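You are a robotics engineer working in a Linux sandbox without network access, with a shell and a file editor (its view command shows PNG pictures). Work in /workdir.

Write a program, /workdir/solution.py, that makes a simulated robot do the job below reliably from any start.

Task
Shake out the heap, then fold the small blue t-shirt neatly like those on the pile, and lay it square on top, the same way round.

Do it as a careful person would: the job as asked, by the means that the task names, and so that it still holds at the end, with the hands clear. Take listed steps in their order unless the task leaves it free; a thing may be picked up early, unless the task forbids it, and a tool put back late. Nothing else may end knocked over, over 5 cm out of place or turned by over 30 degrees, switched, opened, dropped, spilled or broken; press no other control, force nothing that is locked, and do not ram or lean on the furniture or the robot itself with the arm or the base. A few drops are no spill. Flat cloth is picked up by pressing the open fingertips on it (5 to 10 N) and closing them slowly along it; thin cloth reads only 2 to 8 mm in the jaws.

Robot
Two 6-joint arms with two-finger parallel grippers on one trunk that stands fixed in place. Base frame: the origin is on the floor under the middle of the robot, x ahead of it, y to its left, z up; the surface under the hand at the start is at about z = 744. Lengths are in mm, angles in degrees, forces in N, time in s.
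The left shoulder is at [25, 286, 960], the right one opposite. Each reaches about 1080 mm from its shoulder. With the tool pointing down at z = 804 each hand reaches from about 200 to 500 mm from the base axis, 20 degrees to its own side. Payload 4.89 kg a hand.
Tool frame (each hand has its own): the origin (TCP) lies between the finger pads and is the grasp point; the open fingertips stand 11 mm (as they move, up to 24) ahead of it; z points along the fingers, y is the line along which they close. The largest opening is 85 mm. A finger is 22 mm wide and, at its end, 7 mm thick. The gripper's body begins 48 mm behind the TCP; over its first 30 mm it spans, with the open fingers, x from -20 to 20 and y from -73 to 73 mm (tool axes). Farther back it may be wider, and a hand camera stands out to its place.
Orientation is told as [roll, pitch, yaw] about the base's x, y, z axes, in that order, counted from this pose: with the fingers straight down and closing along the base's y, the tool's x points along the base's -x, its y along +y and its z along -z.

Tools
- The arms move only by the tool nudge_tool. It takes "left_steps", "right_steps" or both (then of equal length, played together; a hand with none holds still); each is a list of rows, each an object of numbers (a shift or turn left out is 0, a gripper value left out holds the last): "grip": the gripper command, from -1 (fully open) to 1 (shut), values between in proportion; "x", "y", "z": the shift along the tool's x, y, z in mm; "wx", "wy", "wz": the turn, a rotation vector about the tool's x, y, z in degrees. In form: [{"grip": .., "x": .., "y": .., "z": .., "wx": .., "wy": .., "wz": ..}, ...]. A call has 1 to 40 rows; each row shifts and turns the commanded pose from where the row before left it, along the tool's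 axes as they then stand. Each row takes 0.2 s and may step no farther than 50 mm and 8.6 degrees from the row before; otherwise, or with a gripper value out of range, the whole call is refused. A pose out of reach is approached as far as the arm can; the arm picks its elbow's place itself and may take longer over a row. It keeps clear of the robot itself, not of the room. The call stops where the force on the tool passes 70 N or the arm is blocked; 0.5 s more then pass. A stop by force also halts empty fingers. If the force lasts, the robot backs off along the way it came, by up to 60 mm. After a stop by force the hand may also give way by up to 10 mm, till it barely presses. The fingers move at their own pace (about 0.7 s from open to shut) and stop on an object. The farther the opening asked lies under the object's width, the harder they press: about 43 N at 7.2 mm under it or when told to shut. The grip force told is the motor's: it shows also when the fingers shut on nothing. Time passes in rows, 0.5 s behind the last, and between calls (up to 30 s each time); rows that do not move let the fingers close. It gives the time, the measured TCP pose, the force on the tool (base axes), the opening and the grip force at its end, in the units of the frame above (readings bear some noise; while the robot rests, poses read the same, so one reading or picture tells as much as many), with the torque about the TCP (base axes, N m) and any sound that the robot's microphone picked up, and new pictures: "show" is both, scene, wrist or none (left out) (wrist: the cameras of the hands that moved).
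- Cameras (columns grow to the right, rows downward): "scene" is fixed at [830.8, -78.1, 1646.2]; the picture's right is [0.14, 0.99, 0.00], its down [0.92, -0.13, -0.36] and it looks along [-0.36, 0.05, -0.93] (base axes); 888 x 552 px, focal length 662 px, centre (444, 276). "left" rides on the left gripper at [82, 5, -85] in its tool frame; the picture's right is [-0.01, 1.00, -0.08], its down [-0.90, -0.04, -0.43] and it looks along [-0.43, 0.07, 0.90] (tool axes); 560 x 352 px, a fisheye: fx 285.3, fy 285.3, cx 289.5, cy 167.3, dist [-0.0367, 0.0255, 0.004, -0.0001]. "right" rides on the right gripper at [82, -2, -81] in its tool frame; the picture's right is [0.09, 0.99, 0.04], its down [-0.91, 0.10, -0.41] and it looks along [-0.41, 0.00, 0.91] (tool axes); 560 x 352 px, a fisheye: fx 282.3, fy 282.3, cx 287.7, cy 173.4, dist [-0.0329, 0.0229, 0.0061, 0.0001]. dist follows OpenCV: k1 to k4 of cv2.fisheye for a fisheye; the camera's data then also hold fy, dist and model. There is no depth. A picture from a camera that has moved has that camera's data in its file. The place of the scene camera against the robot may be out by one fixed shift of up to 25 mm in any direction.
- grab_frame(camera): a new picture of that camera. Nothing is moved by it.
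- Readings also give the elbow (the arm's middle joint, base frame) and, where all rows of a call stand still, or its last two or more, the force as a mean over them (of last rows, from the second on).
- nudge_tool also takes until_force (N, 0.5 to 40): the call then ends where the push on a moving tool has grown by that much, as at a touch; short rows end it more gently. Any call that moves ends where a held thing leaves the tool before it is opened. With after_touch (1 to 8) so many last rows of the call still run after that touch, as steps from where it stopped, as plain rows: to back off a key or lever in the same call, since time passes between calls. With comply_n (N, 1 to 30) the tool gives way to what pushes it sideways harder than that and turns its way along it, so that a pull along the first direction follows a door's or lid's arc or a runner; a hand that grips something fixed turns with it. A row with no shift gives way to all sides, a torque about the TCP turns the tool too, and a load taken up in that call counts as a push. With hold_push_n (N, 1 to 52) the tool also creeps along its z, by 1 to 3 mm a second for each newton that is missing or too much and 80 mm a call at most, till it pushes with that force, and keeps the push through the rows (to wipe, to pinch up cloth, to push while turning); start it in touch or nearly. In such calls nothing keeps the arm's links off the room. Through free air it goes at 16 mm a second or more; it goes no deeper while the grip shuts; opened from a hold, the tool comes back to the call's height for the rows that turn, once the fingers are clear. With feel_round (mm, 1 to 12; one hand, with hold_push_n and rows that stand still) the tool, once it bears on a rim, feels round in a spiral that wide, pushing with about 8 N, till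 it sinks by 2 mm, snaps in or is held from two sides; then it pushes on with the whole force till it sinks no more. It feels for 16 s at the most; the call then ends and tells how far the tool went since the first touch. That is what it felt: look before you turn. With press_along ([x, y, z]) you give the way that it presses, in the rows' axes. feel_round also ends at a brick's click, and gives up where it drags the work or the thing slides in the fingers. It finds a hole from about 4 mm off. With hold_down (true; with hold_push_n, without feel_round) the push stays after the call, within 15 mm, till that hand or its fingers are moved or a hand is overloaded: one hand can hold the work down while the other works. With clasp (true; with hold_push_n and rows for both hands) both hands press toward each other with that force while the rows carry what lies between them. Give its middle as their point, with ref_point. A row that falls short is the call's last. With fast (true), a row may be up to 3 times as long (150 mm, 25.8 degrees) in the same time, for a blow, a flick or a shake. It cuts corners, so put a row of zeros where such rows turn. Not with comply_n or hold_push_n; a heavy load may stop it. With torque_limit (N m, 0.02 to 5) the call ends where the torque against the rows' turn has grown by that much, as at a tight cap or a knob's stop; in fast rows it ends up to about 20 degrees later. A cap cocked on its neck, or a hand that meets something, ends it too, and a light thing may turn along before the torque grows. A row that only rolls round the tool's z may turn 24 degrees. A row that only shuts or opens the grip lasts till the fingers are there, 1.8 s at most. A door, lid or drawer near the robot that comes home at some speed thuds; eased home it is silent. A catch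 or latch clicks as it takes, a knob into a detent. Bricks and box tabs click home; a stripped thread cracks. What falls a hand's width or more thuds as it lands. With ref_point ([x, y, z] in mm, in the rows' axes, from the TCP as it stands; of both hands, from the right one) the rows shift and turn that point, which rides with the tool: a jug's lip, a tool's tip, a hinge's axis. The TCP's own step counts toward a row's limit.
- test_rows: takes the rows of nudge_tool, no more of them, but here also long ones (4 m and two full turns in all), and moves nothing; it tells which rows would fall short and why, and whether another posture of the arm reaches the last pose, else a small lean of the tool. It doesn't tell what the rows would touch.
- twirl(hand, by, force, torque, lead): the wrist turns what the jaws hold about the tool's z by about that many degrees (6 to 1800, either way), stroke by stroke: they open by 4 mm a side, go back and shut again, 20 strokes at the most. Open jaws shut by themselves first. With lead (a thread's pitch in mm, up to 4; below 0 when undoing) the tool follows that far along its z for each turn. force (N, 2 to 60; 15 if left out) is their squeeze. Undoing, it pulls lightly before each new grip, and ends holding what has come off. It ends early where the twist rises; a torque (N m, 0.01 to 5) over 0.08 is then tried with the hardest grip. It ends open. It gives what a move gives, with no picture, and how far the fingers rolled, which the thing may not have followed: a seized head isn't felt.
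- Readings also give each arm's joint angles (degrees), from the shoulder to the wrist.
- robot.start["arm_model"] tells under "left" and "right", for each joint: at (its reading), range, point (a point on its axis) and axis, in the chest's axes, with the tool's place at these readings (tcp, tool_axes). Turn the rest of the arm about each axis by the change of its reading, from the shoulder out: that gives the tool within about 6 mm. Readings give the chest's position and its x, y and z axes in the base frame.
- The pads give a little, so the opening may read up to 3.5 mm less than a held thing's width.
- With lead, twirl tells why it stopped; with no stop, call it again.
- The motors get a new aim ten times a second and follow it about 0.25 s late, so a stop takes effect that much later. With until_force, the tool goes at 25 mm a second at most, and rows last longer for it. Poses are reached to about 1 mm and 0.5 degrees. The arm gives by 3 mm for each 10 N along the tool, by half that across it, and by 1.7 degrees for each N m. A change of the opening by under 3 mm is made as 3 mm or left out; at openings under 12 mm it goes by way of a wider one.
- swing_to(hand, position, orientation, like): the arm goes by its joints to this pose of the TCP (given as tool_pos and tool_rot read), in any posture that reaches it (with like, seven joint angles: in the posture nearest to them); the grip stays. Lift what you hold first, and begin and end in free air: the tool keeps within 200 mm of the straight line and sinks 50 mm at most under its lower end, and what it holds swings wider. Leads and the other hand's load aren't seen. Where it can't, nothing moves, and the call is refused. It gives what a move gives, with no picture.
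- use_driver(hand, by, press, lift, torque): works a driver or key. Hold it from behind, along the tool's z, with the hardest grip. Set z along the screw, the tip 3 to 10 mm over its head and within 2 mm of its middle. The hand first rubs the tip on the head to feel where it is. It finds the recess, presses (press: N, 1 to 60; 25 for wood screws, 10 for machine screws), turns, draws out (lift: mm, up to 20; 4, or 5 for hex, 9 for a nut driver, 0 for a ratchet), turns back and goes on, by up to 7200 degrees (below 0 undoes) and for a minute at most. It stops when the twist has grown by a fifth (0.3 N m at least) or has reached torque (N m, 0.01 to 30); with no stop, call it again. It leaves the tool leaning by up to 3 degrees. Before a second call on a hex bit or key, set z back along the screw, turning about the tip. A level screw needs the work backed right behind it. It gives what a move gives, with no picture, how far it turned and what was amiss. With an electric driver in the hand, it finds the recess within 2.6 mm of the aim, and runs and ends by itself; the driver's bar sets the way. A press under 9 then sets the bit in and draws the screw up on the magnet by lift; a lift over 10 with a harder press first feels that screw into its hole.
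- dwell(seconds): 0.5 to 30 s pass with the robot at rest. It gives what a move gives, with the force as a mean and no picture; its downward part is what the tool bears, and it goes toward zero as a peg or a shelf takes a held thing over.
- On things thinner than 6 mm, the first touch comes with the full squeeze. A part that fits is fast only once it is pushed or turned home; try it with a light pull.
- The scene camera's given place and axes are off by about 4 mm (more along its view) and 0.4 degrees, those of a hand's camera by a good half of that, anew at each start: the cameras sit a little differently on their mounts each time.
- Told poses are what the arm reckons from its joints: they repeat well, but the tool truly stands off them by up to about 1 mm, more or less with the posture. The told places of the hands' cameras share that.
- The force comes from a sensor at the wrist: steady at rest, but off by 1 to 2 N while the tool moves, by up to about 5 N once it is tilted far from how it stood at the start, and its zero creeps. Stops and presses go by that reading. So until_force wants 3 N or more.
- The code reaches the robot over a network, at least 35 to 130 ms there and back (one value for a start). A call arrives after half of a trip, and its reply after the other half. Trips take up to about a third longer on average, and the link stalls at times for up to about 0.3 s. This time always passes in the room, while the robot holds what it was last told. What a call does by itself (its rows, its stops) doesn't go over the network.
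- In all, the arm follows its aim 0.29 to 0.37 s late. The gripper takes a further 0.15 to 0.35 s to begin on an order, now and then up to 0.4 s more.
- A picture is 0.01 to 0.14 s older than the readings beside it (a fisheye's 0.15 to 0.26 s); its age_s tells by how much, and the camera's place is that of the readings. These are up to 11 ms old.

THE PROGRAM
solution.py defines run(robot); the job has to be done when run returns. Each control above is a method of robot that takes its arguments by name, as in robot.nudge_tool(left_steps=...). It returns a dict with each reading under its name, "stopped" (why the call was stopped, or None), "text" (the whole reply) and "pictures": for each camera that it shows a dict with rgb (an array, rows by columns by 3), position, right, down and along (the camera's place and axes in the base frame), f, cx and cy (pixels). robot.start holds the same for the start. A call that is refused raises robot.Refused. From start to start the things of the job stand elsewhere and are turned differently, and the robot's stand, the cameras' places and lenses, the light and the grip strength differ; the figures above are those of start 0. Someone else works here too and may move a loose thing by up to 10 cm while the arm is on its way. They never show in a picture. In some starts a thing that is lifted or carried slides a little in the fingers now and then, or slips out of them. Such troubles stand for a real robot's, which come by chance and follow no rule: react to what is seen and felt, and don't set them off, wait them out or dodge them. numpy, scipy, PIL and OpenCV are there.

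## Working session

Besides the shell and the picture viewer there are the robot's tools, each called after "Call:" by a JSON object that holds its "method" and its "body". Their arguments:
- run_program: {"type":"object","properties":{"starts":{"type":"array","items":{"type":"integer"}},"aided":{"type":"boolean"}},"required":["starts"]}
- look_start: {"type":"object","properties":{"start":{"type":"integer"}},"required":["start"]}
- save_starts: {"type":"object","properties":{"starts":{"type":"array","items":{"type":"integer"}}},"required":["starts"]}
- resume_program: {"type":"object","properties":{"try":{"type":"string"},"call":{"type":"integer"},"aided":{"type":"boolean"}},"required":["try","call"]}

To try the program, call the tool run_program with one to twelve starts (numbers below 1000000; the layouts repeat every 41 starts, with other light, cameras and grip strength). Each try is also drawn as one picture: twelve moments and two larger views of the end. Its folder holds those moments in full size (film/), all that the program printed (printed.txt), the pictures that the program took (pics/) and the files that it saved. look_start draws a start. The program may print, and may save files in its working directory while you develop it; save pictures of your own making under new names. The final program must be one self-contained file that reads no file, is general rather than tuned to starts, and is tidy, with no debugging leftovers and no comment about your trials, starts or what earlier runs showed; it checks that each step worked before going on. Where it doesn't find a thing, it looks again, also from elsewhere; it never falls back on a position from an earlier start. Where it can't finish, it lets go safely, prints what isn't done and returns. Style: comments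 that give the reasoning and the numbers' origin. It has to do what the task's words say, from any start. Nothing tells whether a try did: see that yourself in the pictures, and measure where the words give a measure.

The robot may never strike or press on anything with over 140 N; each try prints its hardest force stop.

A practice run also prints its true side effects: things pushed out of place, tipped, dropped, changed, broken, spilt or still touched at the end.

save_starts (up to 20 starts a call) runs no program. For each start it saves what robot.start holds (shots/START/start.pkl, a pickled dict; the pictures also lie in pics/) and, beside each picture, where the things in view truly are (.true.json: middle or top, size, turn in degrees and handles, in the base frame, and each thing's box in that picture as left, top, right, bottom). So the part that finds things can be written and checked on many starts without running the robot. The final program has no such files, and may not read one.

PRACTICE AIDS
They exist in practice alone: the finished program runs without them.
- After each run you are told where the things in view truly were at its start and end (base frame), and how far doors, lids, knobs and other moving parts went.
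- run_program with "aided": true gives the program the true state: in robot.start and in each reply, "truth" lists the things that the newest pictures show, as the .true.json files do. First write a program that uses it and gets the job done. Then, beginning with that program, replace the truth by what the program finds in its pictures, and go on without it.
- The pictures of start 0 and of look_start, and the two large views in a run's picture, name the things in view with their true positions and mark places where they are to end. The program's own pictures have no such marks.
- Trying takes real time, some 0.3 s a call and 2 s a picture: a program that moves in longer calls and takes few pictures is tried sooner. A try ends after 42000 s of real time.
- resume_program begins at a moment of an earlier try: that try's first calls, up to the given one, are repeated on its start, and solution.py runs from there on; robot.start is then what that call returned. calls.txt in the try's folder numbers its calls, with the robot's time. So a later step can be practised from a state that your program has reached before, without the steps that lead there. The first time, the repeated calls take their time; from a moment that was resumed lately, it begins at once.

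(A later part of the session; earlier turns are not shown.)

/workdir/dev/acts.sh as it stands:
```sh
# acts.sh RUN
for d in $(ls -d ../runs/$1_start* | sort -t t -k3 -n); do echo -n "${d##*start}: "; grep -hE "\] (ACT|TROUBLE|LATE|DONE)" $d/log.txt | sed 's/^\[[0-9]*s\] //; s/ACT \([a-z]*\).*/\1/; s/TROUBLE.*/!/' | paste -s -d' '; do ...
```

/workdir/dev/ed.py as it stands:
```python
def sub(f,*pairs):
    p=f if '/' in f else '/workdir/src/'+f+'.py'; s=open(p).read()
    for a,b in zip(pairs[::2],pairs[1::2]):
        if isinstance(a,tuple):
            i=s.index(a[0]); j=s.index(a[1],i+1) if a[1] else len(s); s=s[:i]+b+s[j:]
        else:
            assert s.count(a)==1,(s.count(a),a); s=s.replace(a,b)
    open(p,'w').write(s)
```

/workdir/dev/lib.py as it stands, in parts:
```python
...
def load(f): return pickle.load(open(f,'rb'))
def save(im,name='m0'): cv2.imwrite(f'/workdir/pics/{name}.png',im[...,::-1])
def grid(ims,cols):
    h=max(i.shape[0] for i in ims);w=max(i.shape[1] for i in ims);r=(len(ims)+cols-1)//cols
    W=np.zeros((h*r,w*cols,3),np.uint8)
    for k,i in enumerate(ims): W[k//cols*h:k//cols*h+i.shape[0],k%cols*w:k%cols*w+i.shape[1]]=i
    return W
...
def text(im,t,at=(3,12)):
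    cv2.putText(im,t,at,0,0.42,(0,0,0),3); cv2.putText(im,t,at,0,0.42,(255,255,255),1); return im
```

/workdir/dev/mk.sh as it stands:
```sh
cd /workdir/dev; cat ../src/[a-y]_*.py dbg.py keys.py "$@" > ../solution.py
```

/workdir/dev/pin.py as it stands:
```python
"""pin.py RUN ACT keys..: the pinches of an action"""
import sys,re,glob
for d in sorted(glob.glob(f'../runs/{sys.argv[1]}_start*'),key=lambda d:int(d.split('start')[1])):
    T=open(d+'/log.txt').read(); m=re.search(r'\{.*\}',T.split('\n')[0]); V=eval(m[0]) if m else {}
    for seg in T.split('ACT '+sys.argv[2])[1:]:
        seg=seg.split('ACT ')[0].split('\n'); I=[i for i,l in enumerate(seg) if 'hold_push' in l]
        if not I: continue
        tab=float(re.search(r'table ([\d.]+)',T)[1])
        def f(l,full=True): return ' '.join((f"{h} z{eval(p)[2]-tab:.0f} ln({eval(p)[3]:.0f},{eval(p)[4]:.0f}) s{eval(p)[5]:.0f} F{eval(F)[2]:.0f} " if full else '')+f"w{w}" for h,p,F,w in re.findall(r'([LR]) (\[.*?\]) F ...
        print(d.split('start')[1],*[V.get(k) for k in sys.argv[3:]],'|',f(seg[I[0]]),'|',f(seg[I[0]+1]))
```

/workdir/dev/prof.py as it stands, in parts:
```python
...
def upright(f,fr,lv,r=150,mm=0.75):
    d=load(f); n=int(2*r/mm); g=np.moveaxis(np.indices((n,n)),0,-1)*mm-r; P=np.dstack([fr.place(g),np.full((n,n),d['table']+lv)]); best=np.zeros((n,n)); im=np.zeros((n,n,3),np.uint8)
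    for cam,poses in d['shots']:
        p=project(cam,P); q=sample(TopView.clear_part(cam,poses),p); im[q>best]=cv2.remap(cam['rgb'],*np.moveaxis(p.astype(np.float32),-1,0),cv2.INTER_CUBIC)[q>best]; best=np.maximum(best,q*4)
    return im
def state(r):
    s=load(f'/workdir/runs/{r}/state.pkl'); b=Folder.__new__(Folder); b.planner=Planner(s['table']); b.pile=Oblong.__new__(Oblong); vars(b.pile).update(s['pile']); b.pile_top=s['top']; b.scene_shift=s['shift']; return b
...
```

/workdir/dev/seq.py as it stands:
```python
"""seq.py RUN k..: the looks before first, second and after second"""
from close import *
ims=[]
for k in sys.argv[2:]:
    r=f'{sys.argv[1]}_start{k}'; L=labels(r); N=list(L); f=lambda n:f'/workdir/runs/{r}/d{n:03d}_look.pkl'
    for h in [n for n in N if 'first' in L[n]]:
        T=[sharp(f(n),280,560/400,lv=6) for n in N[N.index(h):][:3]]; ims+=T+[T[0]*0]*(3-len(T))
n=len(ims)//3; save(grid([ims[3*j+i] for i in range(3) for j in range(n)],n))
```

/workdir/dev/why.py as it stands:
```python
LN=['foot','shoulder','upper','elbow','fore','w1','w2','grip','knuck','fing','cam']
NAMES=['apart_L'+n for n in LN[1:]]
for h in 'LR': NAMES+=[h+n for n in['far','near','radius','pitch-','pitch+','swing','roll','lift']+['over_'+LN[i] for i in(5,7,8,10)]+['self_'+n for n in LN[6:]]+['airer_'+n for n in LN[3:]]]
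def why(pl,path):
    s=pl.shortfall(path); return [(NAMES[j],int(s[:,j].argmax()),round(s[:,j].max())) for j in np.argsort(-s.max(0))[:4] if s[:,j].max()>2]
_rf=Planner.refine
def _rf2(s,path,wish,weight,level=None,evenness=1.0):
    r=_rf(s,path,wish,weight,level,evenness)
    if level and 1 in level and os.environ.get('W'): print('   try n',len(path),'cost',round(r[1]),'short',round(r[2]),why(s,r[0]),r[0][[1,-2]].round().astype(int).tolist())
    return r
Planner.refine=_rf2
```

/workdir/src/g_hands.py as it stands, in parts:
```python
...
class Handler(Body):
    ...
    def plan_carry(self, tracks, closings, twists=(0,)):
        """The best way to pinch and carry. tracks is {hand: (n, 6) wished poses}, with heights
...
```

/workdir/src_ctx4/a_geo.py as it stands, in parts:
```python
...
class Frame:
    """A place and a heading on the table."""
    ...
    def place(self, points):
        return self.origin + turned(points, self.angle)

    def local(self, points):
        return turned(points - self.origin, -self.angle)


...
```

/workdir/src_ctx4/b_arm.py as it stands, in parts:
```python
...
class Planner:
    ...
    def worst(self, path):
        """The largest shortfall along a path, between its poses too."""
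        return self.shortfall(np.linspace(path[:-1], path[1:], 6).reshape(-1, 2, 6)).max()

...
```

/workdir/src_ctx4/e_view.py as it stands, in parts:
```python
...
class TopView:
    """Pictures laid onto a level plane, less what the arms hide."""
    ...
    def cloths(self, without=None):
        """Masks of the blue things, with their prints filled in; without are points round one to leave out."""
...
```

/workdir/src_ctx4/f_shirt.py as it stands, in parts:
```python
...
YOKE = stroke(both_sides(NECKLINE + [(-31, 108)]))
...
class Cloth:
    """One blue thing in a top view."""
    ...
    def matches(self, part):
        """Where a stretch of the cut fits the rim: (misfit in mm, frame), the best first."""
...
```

```bash
cd /workdir/dev; python3 pin.py 011 half hinge hsweep htilt | cut -c1-190
```

```text
8 26 0 0 | L z6 ln(-1,14) s-101 F6 w0.0 R z11 ln(6,44) s-101 F8 w2.4 | 
9 26 0 0 | L z8 ln(-15,-25) s-120 F7 w2.4 R z6 ln(-9,-4) s39 F7 w2.0 | L z21 ln(-35,-2) s-120 F2 w2.4 R z20 ln(2,-8) s40 F1 w2.0
10 32 16 8 | L z5 ln(3,-14) s-108 F6 w2.7 R z8 ln(6,30) s-88 F8 w6.8 | L z22 ln(-33,2) s-110 F-0 w2.4 R z21 ln(-1,2) s-84 F1 w2.7
11 26 16 8 | L z4 ln(3,-11) s-121 F7 w4.1 R z7 ln(12,19) s-101 F7 w3.3 | L z22 ln(-14,8) s-122 F1 w3.7 R z21 ln(29,-26) s-102 F1 w3.3
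12 26 0 0 | L z4 ln(-1,-3) s-122 F6 w0.0 R z7 ln(6,22) s78 F7 w2.7 | 
13 32 0 0 | L z4 ln(-0,-0) s-122 F6 w5.3 R z5 ln(3,15) s78 F7 w2.4 | L z20 ln(-12,4) s-122 F1 w2.4 R z22 ln(21,-14) s80 F1 w2.4
14 26 16 8 | L z4 ln(5,-5) s-100 F5 w0.0 R z11 ln(13,35) s-100 F7 w2.8 | 
15 26 16 8 | L z9 ln(-14,-39) s58 F7 w8.5 R z5 ln(-7,-14) s38 F7 w4.1 | L z21 ln(-31,-3) s54 F2 w2.0 R z21 ln(19,-22) s36 F1 w3.7
16 32 0 0 | L z8 ln(-13,-25) s-119 F8 w6.0 R z4 ln(-4,-3) s41 F7 w7.1 | L z79 ln(-12,-25) s-120 F-2 w0.0 R z78 ln(1,-5) s39 F-1 w3.2
18 26 16 8 | L z4 ln(9,7) s-101 F7 w0.0 R z7 ln(21,21) s59 F6 w2.4 | 
19 32 16 8 | L z8 ln(-7,-30) s-119 F6 w5.3 R z4 ln(-7,-10) s41 F9 w6.0 | L z23 ln(-20,-2) s-122 F2 w2.8 R z21 ln(9,5) s37 F0 w4.4
```

```bash
cd /workdir/dev; cat > /tmp/p.py <<'EOF'
from ed import sub
sub('g_hands','def plan_carry(self, tracks, closings, twists=(0,)):','def plan_carry(self, tracks, closings, twists, slack=11):',
'give or take one of twists.\n','give or take one of twists. The arms\'\n        margins may be missed by slack.\n',
'if short < 11 and self.planner.worst(path) < 13','if short < slack and self.planner.worst(path) < slack + 2')
sub('k_fold','''        for tracks in choices:
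''','''        for slack, tracks in itertools.product((11, 20), choices):
''','(0, -20, 20))\n            if plan','(0, -20, 20), slack)\n            if plan')
EOF
PYTHONPATH=. python3 /tmp/p.py; sh mk.sh e9.py; OMP_NUM_THREADS=1 python3 t11.py 1 | cut -c1-100
```

```text
--- 1
The shirt lies folded on the pile.
draw 2 rough 14 swap 23 hem 92 swap 56 hem 102 first 81 second None 83 half 225[[403,459,744,-14,-25
```

Call:
{"method": "run_program", "body": {"starts": [8,9,10,11,12,13,14,15,16,17,18,19], "aided": true}}

```text
start 8: the program ran to its end; ended at 490 s after 269 calls; force stops 0; side effects: none; picture: runs/013_start8/film.png
truly, at the start (base frame, mm): small blue t-shirt middle [735.0, 168.0, 773.0], its own corners (two of the hem, then the upper outer ends) [[801.0, 134.0, 739.0], [786.0, 169.0, 739.0], [735.0, 258.0, 739.0], [813.0, 170.0, 739.0]], the middle of its top edge [685.0, 208.0, 764.0], 17% lying open; guest towel middle [547.0, -389.0, 957.0], its own corners [[522.0, -242.0, 849.0], [549.0, -529.0, 853.0], [570.0, -523.0, 854.0], [543.0, -246.0, 859.0]], 7% lying open; folded small t-shirt middle [417.0, 64.0, 767.0]; folded small t-shirt middle [411.0, 59.0, 747.0]
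truly, at the end (base frame, mm): small blue t-shirt middle [413.0, 54.0, 793.0], its own corners (two of the hem, then the upper outer ends) [[494.0, 136.0, 781.0], [494.0, 22.0, 791.0], [473.0, 39.0, 790.0], [419.0, -7.0, 799.0]], the middle of its top edge [508.0, 55.0, 807.0], 24% lying open; folded small t-shirt middle [416.0, 64.0, 767.0]; folded small t-shirt middle [411.0, 59.0, 747.0]; wash cloth middle [716.0, -273.0, 769.0], its own corners [[704.0, -176.0, 705.0], [706.0, -366.0, 711.0], [743.0, -361.0, 715.0], [713.0, -175.0, 721.0]], 12% lying open
The shirt lies folded on the pile.

start 9: the program ran to its end; ended at 768 s after 426 calls; force stops 0; side effects: none; picture: runs/013_start9/film.png
truly, at the start (base frame, mm): small blue t-shirt middle [780.0, 129.0, 780.0], its own corners (two of the hem, then the upper outer ends) [[773.0, 86.0, 747.0], [753.0, 135.0, 747.0], [769.0, 245.0, 746.0], [838.0, 90.0, 746.0]], the middle of its top edge [780.0, 159.0, 802.0], 19% lying open; guest towel middle [535.0, -402.0, 964.0], its own corners [[521.0, -255.0, 857.0], [527.0, -542.0, 861.0], [548.0, -538.0, 862.0], [542.0, -260.0, 867.0]], 7% lying open; folded small t-shirt middle [488.0, 42.0, 775.0]; folded small t-shirt middle [480.0, 39.0, 755.0]
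truly, at the end (base frame, mm): small blue t-shirt middle [500.0, 660.0, 766.0], its own corners (two of the hem, then the upper outer ends) [[534.0, 597.0, 747.0], [415.0, 535.0, 748.0], [500.0, 531.0, 765.0], [473.0, 671.0, 779.0]], the middle of its top edge [506.0, 609.0, 767.0], 26% lying open; folded small t-shirt middle [487.0, 42.0, 775.0]; folded small t-shirt middle [480.0, 39.0, 755.0]
Trying anew: the second fold is uneven (length -35).
Trying anew: stopped in row 4 (left hand): the held thing left the tool; the commanded pose is now the measured one.
The shirt lies folded on the pile.

start 10: the program ran to its end; ended at 658 s after 341 calls; force stops 0; side effects: none; picture: runs/013_start10/film.png
truly, at the start (base frame, mm): small blue t-shirt middle [757.0, 111.0, 777.0], its own corners (two of the hem, then the upper outer ends) [[764.0, 155.0, 744.0], [784.0, 105.0, 744.0], [769.0, -4.0, 743.0], [699.0, 150.0, 743.0]], the middle of its top edge [757.0, 81.0, 799.0], 18% lying open; folded small t-shirt middle [538.0, -1.0, 772.0]; folded small t-shirt middle [530.0, 1.0, 752.0]; guest towel middle [517.0, -448.0, 961.0], its own corners [[501.0, -300.0, 854.0], [509.0, -588.0, 858.0], [530.0, -584.0, 859.0], [523.0, -305.0, 864.0]], 7% lying open
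truly, at the end (base frame, mm): small blue t-shirt middle [475.0, 551.0, 757.0], its own corners (two of the hem, then the upper outer ends) [[446.0, 734.0, 744.0], [569.0, 641.0, 748.0], [442.0, 365.0, 751.0], [495.0, 447.0, 761.0]], the middle of its top edge [413.0, 424.0, 744.0], 38% lying open
Trying anew: the second fold is uneven (length -31).
Trying anew: the second fold is uneven (length -27).

start 11: the program ran to its end; ended at 674 s after 341 calls; force stops 0; side effects: none; picture: runs/013_start11/film.png
truly, at the start (base frame, mm): small blue t-shirt middle [756.0, 8.0, 775.0], its own corners (two of the hem, then the upper outer ends) [[664.0, 63.0, 748.0], [803.0, -45.0, 747.0], [859.0, -98.0, 756.0], [745.0, 117.0, 747.0]], the middle of its top edge [856.0, -33.0, 748.0], 23% lying open; guest towel middle [458.0, -475.0, 965.0], its own corners [[452.0, -326.0, 857.0], [441.0, -614.0, 862.0], [462.0, -611.0, 863.0], [473.0, -333.0, 868.0]], 7% lying open; hand towel middle [715.0, -529.0, 945.0], its own corners [[720.0, -389.0, 817.0], [701.0, -667.0, 823.0], [711.0, -661.0, 823.0], [726.0, -394.0, 828.0]], 6% lying open; wash cloth middle [640.0, -383.0, 777.0], its own corners [[642.0, -285.0, 714.0], [618.0, -474.0, 719.0], [656.0, -473.0, 724.0], [651.0, -285.0, 730.0]], 12% lying open
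truly, at the end (base frame, mm): small blue t-shirt middle [382.0, -33.0, 800.0], its own corners (two of the hem, then the upper outer ends) [[475.0, -13.0, 796.0], [463.0, -53.0, 799.0], [442.0, -3.0, 795.0], [416.0, -91.0, 804.0]], the middle of its top edge [491.0, -43.0, 788.0], 26% lying open; folded small t-shirt middle [386.0, -31.0, 775.0]; folded small t-shirt middle [381.0, -37.0, 756.0]; wash cloth middle [640.0, -383.0, 777.0], its own corners [[642.0, -285.0, 714.0], [618.0, -474.0, 719.0], [656.0, -473.0, 724.0], [651.0, -285.0, 730.0]], 12% lying open
Trying anew: the second fold is uneven (length -38).
The shirt lies folded on the pile.

start 12: the program ran to its end; ended at 420 s after 239 calls; force stops 0; side effects: none; picture: runs/013_start12/film.png
truly, at the start (base frame, mm): small blue t-shirt middle [765.0, 17.0, 771.0], its own corners (two of the hem, then the upper outer ends) [[753.0, -15.0, 744.0], [736.0, 34.0, 744.0], [777.0, 138.0, 746.0], [817.0, -96.0, 743.0]], the middle of its top edge [770.0, 78.0, 767.0], 22% lying open; guest towel middle [472.0, -480.0, 961.0], its own corners [[468.0, -331.0, 853.0], [454.0, -619.0, 858.0], [476.0, -616.0, 859.0], [489.0, -338.0, 864.0]], 7% lying open; hand towel middle [729.0, -537.0, 941.0], its own corners [[735.0, -396.0, 813.0], [714.0, -675.0, 819.0], [724.0, -669.0, 820.0], [742.0, -401.0, 824.0]], 6% lying open; wash cloth middle [656.0, -390.0, 773.0], its own corners [[658.0, -292.0, 710.0], [632.0, -480.0, 716.0], [670.0, -480.0, 720.0], [667.0, -292.0, 726.0]], 12% lying open
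truly, at the end (base frame, mm): small blue t-shirt middle [490.0, 685.0, 762.0], its own corners (two of the hem, then the upper outer ends) [[528.0, 552.0, 744.0], [489.0, 553.0, 772.0], [478.0, 655.0, 758.0], [535.0, 690.0, 785.0]], the middle of its top edge [534.0, 668.0, 751.0], 22% lying open; folded small t-shirt middle [389.0, -26.0, 771.0]; folded small t-shirt middle [383.0, -31.0, 752.0]
truly, parts that move: brown gift box right inner wall turns from 90 (shut) to 0 (open) degrees: 0 at the start, 0 to 0 on the way, 0 at the end
The shirt lies folded on the pile.

start 13: the program ran to its end; ended at 399 s after 214 calls; force stops 0; side effects: none; picture: runs/013_start13/film.png
truly, at the start (base frame, mm): small blue t-shirt middle [704.0, 40.0, 778.0], its own corners (two of the hem, then the upper outer ends) [[649.0, 20.0, 747.0], [710.0, 47.0, 747.0], [784.0, 24.0, 746.0], [662.0, 90.0, 746.0]], the middle of its top edge [715.0, 103.0, 747.0], 20% lying open; guest towel middle [442.0, -494.0, 964.0], its own corners [[443.0, -346.0, 856.0], [419.0, -632.0, 861.0], [441.0, -631.0, 862.0], [464.0, -353.0, 867.0]], 7% lying open; hand towel middle [697.0, -560.0, 944.0], its own corners [[708.0, -420.0, 817.0], [676.0, -697.0, 822.0], [687.0, -692.0, 823.0], [714.0, -425.0, 828.0]], 6% lying open; wash cloth middle [629.0, -410.0, 776.0], its own corners [[634.0, -313.0, 713.0], [602.0, -500.0, 719.0], [640.0, -501.0, 723.0], [643.0, -313.0, 729.0]], 12% lying open; folded small t-shirt middle [394.0, -26.0, 775.0]; folded small t-shirt middle [394.0, -34.0, 755.0]
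truly, at the end (base frame, mm): small blue t-shirt middle [391.0, -35.0, 800.0], its own corners (two of the hem, then the upper outer ends) [[446.0, 43.0, 799.0], [492.0, -5.0, 797.0], [425.0, -7.0, 791.0], [453.0, -47.0, 808.0]], the middle of its top edge [471.0, 30.0, 790.0], 25% lying open; folded small t-shirt middle [394.0, -26.0, 775.0]; folded small t-shirt middle [394.0, -34.0, 755.0]; wash cloth middle [629.0, -410.0, 776.0], its own corners [[634.0, -313.0, 713.0], [602.0, -500.0, 719.0], [640.0, -501.0, 723.0], [643.0, -313.0, 729.0]], 12% lying open
The shirt lies folded on the pile.

start 14: the program ran to its end; ended at 388 s after 214 calls; force stops 0; side effects: none; picture: runs/013_start14/film.png
truly, at the start (base frame, mm): small blue t-shirt middle [811.0, 75.0, 765.0], its own corners (two of the hem, then the upper outer ends) [[810.0, 42.0, 732.0], [806.0, 75.0, 732.0], [867.0, 147.0, 732.0], [904.0, 25.0, 737.0]], the middle of its top edge [777.0, 128.0, 764.0], 16% lying open; guest towel middle [498.0, -454.0, 950.0], its own corners [[482.0, -306.0, 842.0], [491.0, -594.0, 846.0], [512.0, -590.0, 847.0], [503.0, -312.0, 852.0]], 7% lying open; folded small t-shirt middle [469.0, -1.0, 760.0]; folded small t-shirt middle [462.0, -6.0, 740.0]; wash cloth middle [673.0, -349.0, 762.0], its own corners [[668.0, -252.0, 698.0], [658.0, -442.0, 704.0], [695.0, -438.0, 708.0], [677.0, -251.0, 714.0]], 12% lying open
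truly, at the end (base frame, mm): small blue t-shirt middle [464.0, 1.0, 786.0], its own corners (two of the hem, then the upper outer ends) [[558.0, 8.0, 787.0], [549.0, -21.0, 786.0], [509.0, 36.0, 786.0], [490.0, -71.0, 793.0]], the middle of its top edge [568.0, -23.0, 776.0], 25% lying open; folded small t-shirt middle [469.0, -1.0, 760.0]; folded small t-shirt middle [462.0, -6.0, 740.0]; wash cloth middle [673.0, -349.0, 762.0], its own corners [[668.0, -252.0, 698.0], [658.0, -442.0, 704.0], [695.0, -438.0, 708.0], [677.0, -251.0, 714.0]], 12% lying open
The shirt lies folded on the pile.

start 15: the program ran to its end; ended at 670 s after 343 calls; force stops 0; side effects: none; picture: runs/013_start15/film.png
truly, at the start (base frame, mm): small blue t-shirt middle [736.0, 107.0, 764.0], its own corners (two of the hem, then the upper outer ends) [[657.0, 103.0, 734.0], [729.0, 111.0, 734.0], [785.0, 9.0, 733.0], [681.0, 184.0, 733.0]], the middle of its top edge [819.0, 85.0, 737.0], 21% lying open; guest towel middle [481.0, -443.0, 951.0], its own corners [[469.0, -296.0, 843.0], [471.0, -583.0, 848.0], [492.0, -580.0, 849.0], [490.0, -301.0, 854.0]], 7% lying open; folded small t-shirt middle [474.0, 4.0, 762.0]; folded small t-shirt middle [476.0, -4.0, 742.0]
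truly, at the end (base frame, mm): small blue t-shirt middle [471.0, 550.0, 745.0], its own corners (two of the hem, then the upper outer ends) [[438.0, 503.0, 780.0], [503.0, 768.0, 734.0], [511.0, 567.0, 733.0], [498.0, 326.0, 734.0]], the middle of its top edge [435.0, 449.0, 734.0], 40% lying open
Trying anew: the second fold is uneven (length -27).
Trying anew: stopped in row 5 (right hand): the held thing left the tool; the commanded pose is now the measured one.

start 16: the program ran to its end; ended at 393 s after 222 calls; force stops 0; side effects: none; picture: runs/013_start16/film.png
truly, at the start (base frame, mm): small blue t-shirt middle [811.0, 93.0, 774.0], its own corners (two of the hem, then the upper outer ends) [[795.0, 125.0, 736.0], [846.0, 8.0, 736.0], [806.0, 17.0, 765.0], [750.0, 32.0, 736.0]], the middle of its top edge [760.0, 105.0, 818.0], 17% lying open; guest towel middle [504.0, -426.0, 954.0], its own corners [[486.0, -279.0, 846.0], [499.0, -566.0, 851.0], [520.0, -562.0, 851.0], [507.0, -284.0, 856.0]], 7% lying open; hand towel middle [765.0, -459.0, 934.0], its own corners [[758.0, -319.0, 806.0], [762.0, -598.0, 811.0], [772.0, -591.0, 812.0], [765.0, -323.0, 817.0]], 6% lying open; wash cloth middle [678.0, -319.0, 766.0], its own corners [[672.0, -222.0, 702.0], [663.0, -412.0, 708.0], [701.0, -408.0, 712.0], [680.0, -221.0, 718.0]], 12% lying open; face flannel middle [850.0, -542.0, 1227.0], its own corners [[843.0, -417.0, 1159.0], [838.0, -664.0, 1162.0], [865.0, -661.0, 1166.0], [854.0, -417.0, 1169.0]], 11% lying open; folded small t-shirt middle [415.0, 15.0, 765.0]
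truly, at the end (base frame, mm): small blue t-shirt middle [413.0, 6.0, 789.0], its own corners (two of the hem, then the upper outer ends) [[484.0, 35.0, 791.0], [511.0, -31.0, 790.0], [457.0, 50.0, 785.0], [455.0, -43.0, 797.0]], the middle of its top edge [516.0, 14.0, 779.0], 26% lying open; folded small t-shirt middle [415.0, 15.0, 764.0]; folded small t-shirt middle [410.0, 8.0, 744.0]; wash cloth middle [678.0, -319.0, 766.0], its own corners [[672.0, -222.0, 702.0], [663.0, -412.0, 708.0], [701.0, -408.0, 712.0], [680.0, -221.0, 718.0]], 12% lying open
truly, parts that move: brown gift box right inner wall turns from 90 (shut) to 0 (open) degrees: -0 at the start, -0 to -0 on the way, -0 at the end
The shirt lies folded on the pile.

start 17: the program ran to its end; ended at 662 s after 338 calls; force stops 0; side effects: none; picture: runs/013_start17/film.png
truly, at the start (base frame, mm): small blue t-shirt middle [752.0, 93.0, 777.0], its own corners (two of the hem, then the upper outer ends) [[761.0, 136.0, 744.0], [779.0, 85.0, 744.0], [758.0, -23.0, 744.0], [696.0, 134.0, 744.0]], the middle of its top edge [751.0, 63.0, 799.0], 18% lying open; guest towel middle [482.0, -453.0, 962.0], its own corners [[475.0, -305.0, 854.0], [467.0, -592.0, 859.0], [489.0, -589.0, 859.0], [496.0, -311.0, 865.0]], 7% lying open; folded small t-shirt middle [442.0, -4.0, 773.0]; folded small t-shirt middle [442.0, -13.0, 753.0]
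truly, at the end (base frame, mm): small blue t-shirt middle [443.0, -20.0, 797.0], its own corners (two of the hem, then the upper outer ends) [[482.0, 73.0, 798.0], [558.0, 4.0, 784.0], [488.0, 24.0, 788.0], [500.0, -36.0, 796.0]], the middle of its top edge [516.0, 46.0, 793.0], 26% lying open; folded small t-shirt middle [442.0, -5.0, 772.0]; folded small t-shirt middle [441.0, -13.0, 752.0]; wash cloth middle [664.0, -359.0, 774.0], its own corners [[664.0, -261.0, 710.0], [642.0, -450.0, 716.0], [680.0, -449.0, 721.0], [673.0, -261.0, 727.0]], 12% lying open
Trying anew: the second fold is uneven (length -26, taper 36).
The shirt lies folded on the pile.

start 18: the program ran to its end; ended at 714 s after 389 calls; force stops 0; side effects: none; picture: runs/013_start18/film.png
truly, at the start (base frame, mm): small blue t-shirt middle [740.0, 59.0, 762.0], its own corners (two of the hem, then the upper outer ends) [[795.0, 95.0, 734.0], [759.0, 34.0, 754.0], [696.0, 124.0, 733.0], [796.0, -33.0, 733.0]], the middle of its top edge [643.0, 69.0, 735.0], 21% lying open; guest towel middle [472.0, -474.0, 951.0], its own corners [[467.0, -326.0, 843.0], [455.0, -613.0, 848.0], [477.0, -610.0, 849.0], [488.0, -332.0, 854.0]], 7% lying open; hand towel middle [730.0, -529.0, 931.0], its own corners [[734.0, -389.0, 803.0], [715.0, -667.0, 809.0], [726.0, -661.0, 810.0], [741.0, -393.0, 814.0]], 6% lying open; wash cloth middle [655.0, -382.0, 763.0], its own corners [[657.0, -285.0, 700.0], [632.0, -474.0, 706.0], [670.0, -473.0, 710.0], [666.0, -285.0, 716.0]], 12% lying open; folded small t-shirt middle [407.0, -14.0, 762.0]; folded small t-shirt middle [400.0, -19.0, 742.0]
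truly, at the end (base frame, mm): small blue t-shirt middle [500.0, 674.0, 755.0], its own corners (two of the hem, then the upper outer ends) [[419.0, 552.0, 735.0], [492.0, 560.0, 777.0], [521.0, 650.0, 736.0], [515.0, 638.0, 773.0]], the middle of its top edge [511.0, 615.0, 760.0], 22% lying open; folded small t-shirt middle [407.0, -14.0, 762.0]; folded small t-shirt middle [400.0, -19.0, 742.0]
Trying anew: the second fold is uneven (length -25).
Trying anew: the cloth is not in the jaws.
The shirt lies folded on the pile.

start 19: the program ran to its end; ended at 654 s after 306 calls; force stops 0; side effects: none; picture: runs/013_start19/film.png
truly, at the start (base frame, mm): small blue t-shirt middle [751.0, 104.0, 762.0], its own corners (two of the hem, then the upper outer ends) [[801.0, 58.0, 736.0], [775.0, 27.0, 736.0], [713.0, -22.0, 739.0], [707.0, 163.0, 735.0]], the middle of its top edge [719.0, 90.0, 771.0], 20% lying open; folded small t-shirt middle [499.0, 34.0, 764.0]; guest towel middle [527.0, -434.0, 953.0], its own corners [[511.0, -287.0, 846.0], [519.0, -574.0, 850.0], [541.0, -570.0, 851.0], [532.0, -292.0, 856.0]], 7% lying open; folded small t-shirt middle [492.0, 31.0, 744.0]
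truly, at the end (base frame, mm): small blue t-shirt middle [599.0, 460.0, 742.0], its own corners (two of the hem, then the upper outer ends) [[715.0, 211.0, 736.0], [526.0, 383.0, 756.0], [577.0, 683.0, 757.0], [440.0, 326.0, 735.0]], the middle of its top edge [494.0, 581.0, 736.0], 52% lying open
Trying anew: the second fold is uneven (length -27).
```

```bash
cd /workdir/dev; export OMP_NUM_THREADS=1; sh acts.sh 013; for k in 8 9 10 11 12 13 14 15 16 17 18 19; do echo "== $k $(grep -hE "CHECK the (first|second)" ../runs/013_start$k/log.txt | sed 's/.*uneven//' | paste -s)"; done; sed -i "s/for h in \[n for n in N if 'first' in L\[n\]\]:/for h in [n for n in N if 'first' in L[n]][:1]:/; s#560/400#560/330#" seq.py; python3 seq.py 013 9 10 11 15 18 19
```

```text
8: draw rough swap hem swap hem swap hem first second half carry DONE 489.9
9: draw rough swap hem swap hem first second ! draw rough rough swap hem first second half ! half carry DONE 708.0 draw
10: draw rough rough swap hem swap hem first second ! draw rough rough swap hem first second ! draw LATE
11: draw rough rough swap hem first second ! draw rough rough swap hem first second half carry DONE 673.8
12: draw rough swap hem first second half carry DONE 356.4 draw
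13: draw rough rough swap hem first second half carry DONE 398.9
14: draw rough rough swap hem first second half carry DONE 387.7
15: draw rough rough rough draw rough swap hem first second ! draw rough rough swap hem swap ! draw LATE
16: draw rough rough swap hem first second half carry DONE 393.0
17: draw rough rough swap hem first second ! draw rough rough swap hem first second half carry DONE 661.5
18: draw rough swap hem first second ! draw rough rough swap hem first second half ! half carry DONE 646.6 draw
19: draw rough rough swap hem first second ! draw rough rough rough draw rough rough rough LATE
== 8  bend=22 collar=-20 span=94	 width=-22 length=5 taper=9 bulge=14
== 9  bend=18 collar=-6 span=87	 width=-18 length=-35! taper=14 bulge=13	 bend=9 collar=-11 span=79	 width=-24 length=3 taper=11 bulge=4	 width=-24 length=-4 taper=5 bulge=3
== 10  bend=11 collar=1 span=95	 width=-2 length=-31! taper=9 bulge=9	 bend=12 collar=-0 span=88	 width=-10 length=-27! taper=30 bulge=10
== 11  bend=15 collar=-3 span=95	 width=-10 length=-38! taper=11 bulge=11	 bend=4 collar=-7 span=82	 width=-15 length=7 taper=2 bulge=3
== 12  bend=2 collar=-2 span=94	 width=-6 length=-13 taper=5 bulge=2
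== 13  bend=6 collar=-6 span=91	 width=-11 length=9 taper=-12 bulge=5
== 14  bend=9 collar=-17 span=91	 width=-23 length=0 taper=3 bulge=3
== 15  bend=9 collar=-6 span=89	 width=-11 length=-27! taper=13 bulge=4
== 16  bend=14 collar=-11 span=91	 width=-14 length=7 taper=-18 bulge=5
== 17  bend=6 collar=1 span=96	 width=-8 length=-26! taper=36! bulge=6	 bend=13 collar=-12 span=92	 width=-21 length=4 taper=1 bulge=7
== 18  bend=10 collar=1 span=100	 width=-8 length=-25! taper=27 bulge=10	 bend=10 collar=-5 span=99	 width=-19 length=9 taper=24 bulge=7	 width=-19 length=5 taper=21 bulge=6
== 19  bend=16 collar=-8 span=97	 width=-20 length=-27! taper=8 bulge=12
```

View /workdir/pics/m0.png

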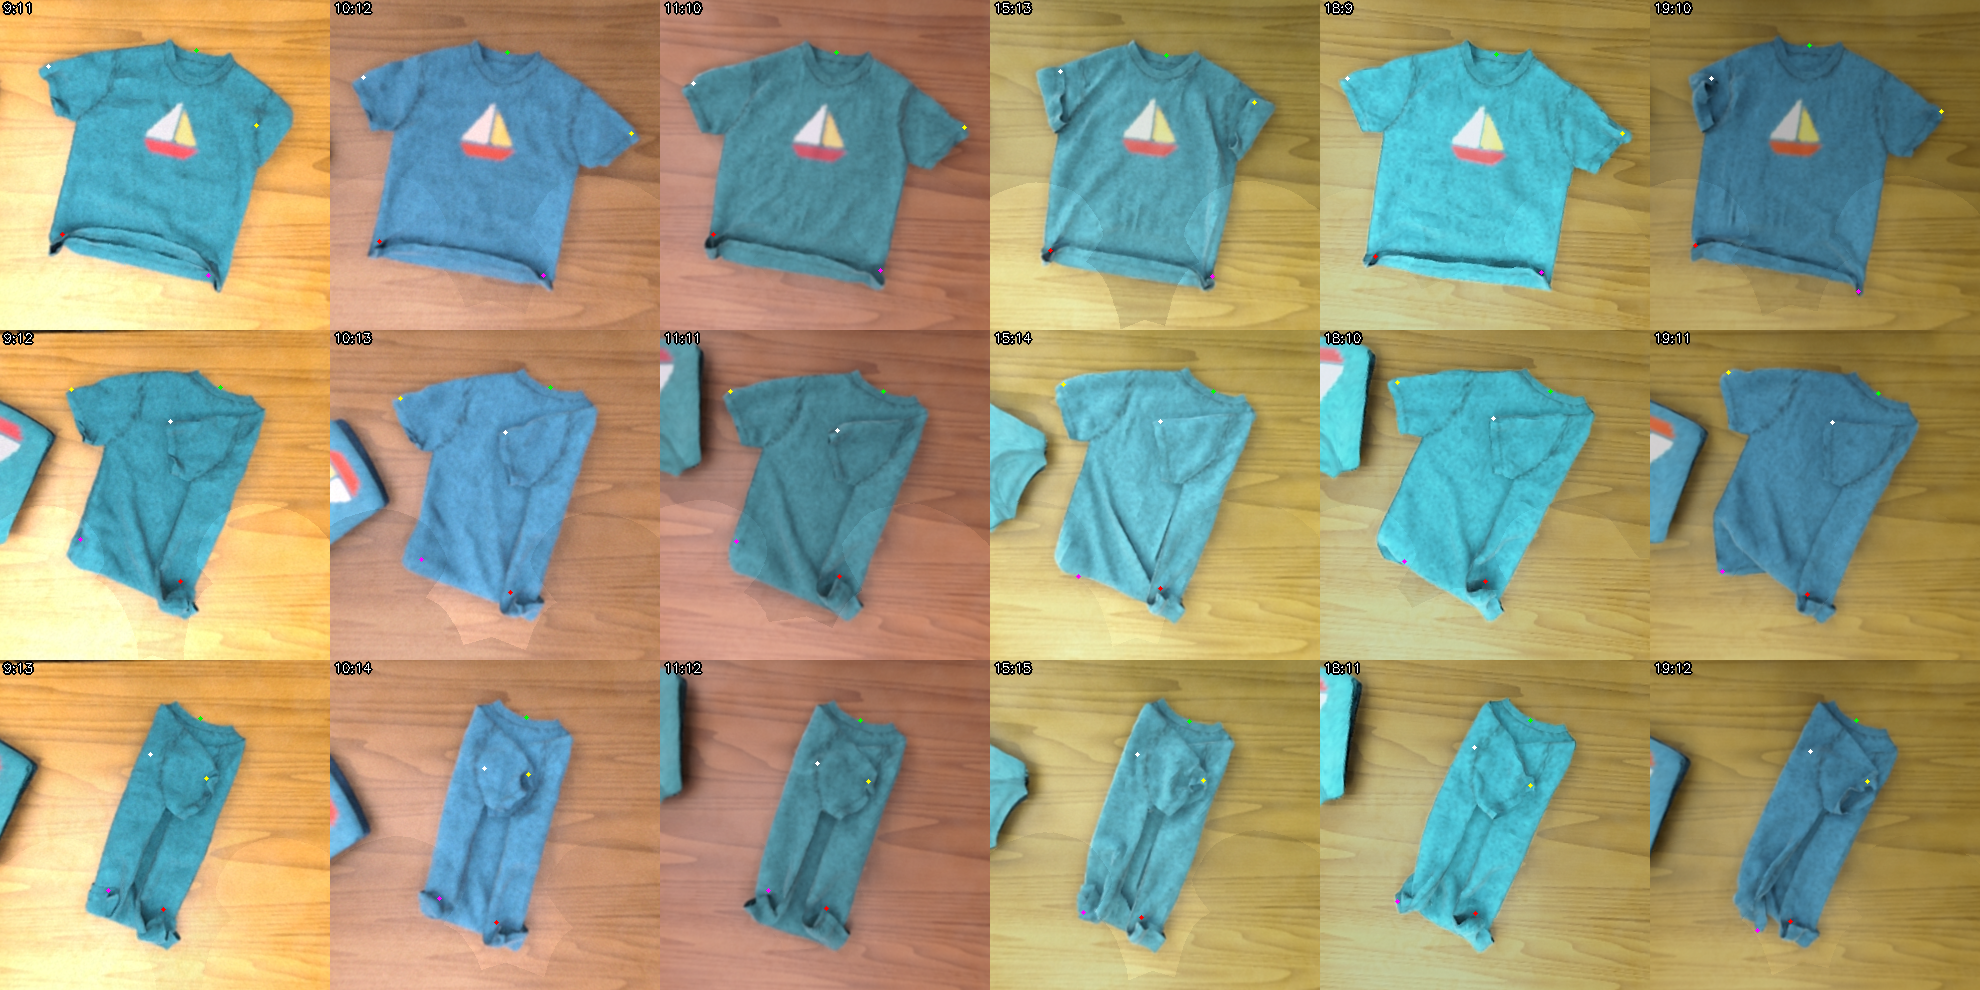

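```bash
cd /workdir/dev; export OMP_NUM_THREADS=1; cat > hems.py <<'EOF'
"""hems.py RUN..: the hem after each hem laying that led to a first fold, and of the strip"""
from prof import *
T={True:[],False:[]}
for R in sys.argv[1:]:
  for r in sorted(glob.glob(f'/workdir/runs/{R}_start*'),key=lambda d:int(d.split('start')[1])):
    log=open(r+'/log.txt').read(); b=state(r.split('/')[-1])
    for seg in log.split('ACT hem')[1:]:
        if seg.split('ACT ')[1:2] and seg.split('ACT ')[1].startswith('first'):
            flip='True' in seg.split('\n')[0]; n=re.findall(r'dump (\d+) look',seg.split('ACT ')[0])[-1]; f=f'{r}/d{int(n):03d}_look.pkl'; d=load(f)
            v=TopView(d['shots'],b.table+4); C=Cloth(v,max(v.cloths(),key=np.sum)); m,y=C.matches(YOKE)[0]; Q=y.local(C.rim); ln=[round(-Q[abs(Q[:,1]-a)<12,0].min()) for a in(-90,0,90)]
            w=re.findall(r'w([\d.]+)',[l for l in seg.split('\n') if 'hold_push' in l][0]); s=re.search(r'second fold is uneven.*length=(-?\d+)',seg)
            im=upright(f,Frame(y.place([-420,0]),y.angle+180),4,r=180,mm=0.9)[140:260]; T[flip].append(text(np.ascontiguousarray(im),f"{r[-11:]} {'F' if flip else 'n'} {ln} {w} {s and s[1]}"))
pad=lambda L:L+[L[0]*0]*(-len(L)%5)
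save(grid(sum((pad(T[f]) for f in (True,False) if T[f]),[]),5))
EOF
python3 hems.py 011 012 013
```

```text
(no output)
```

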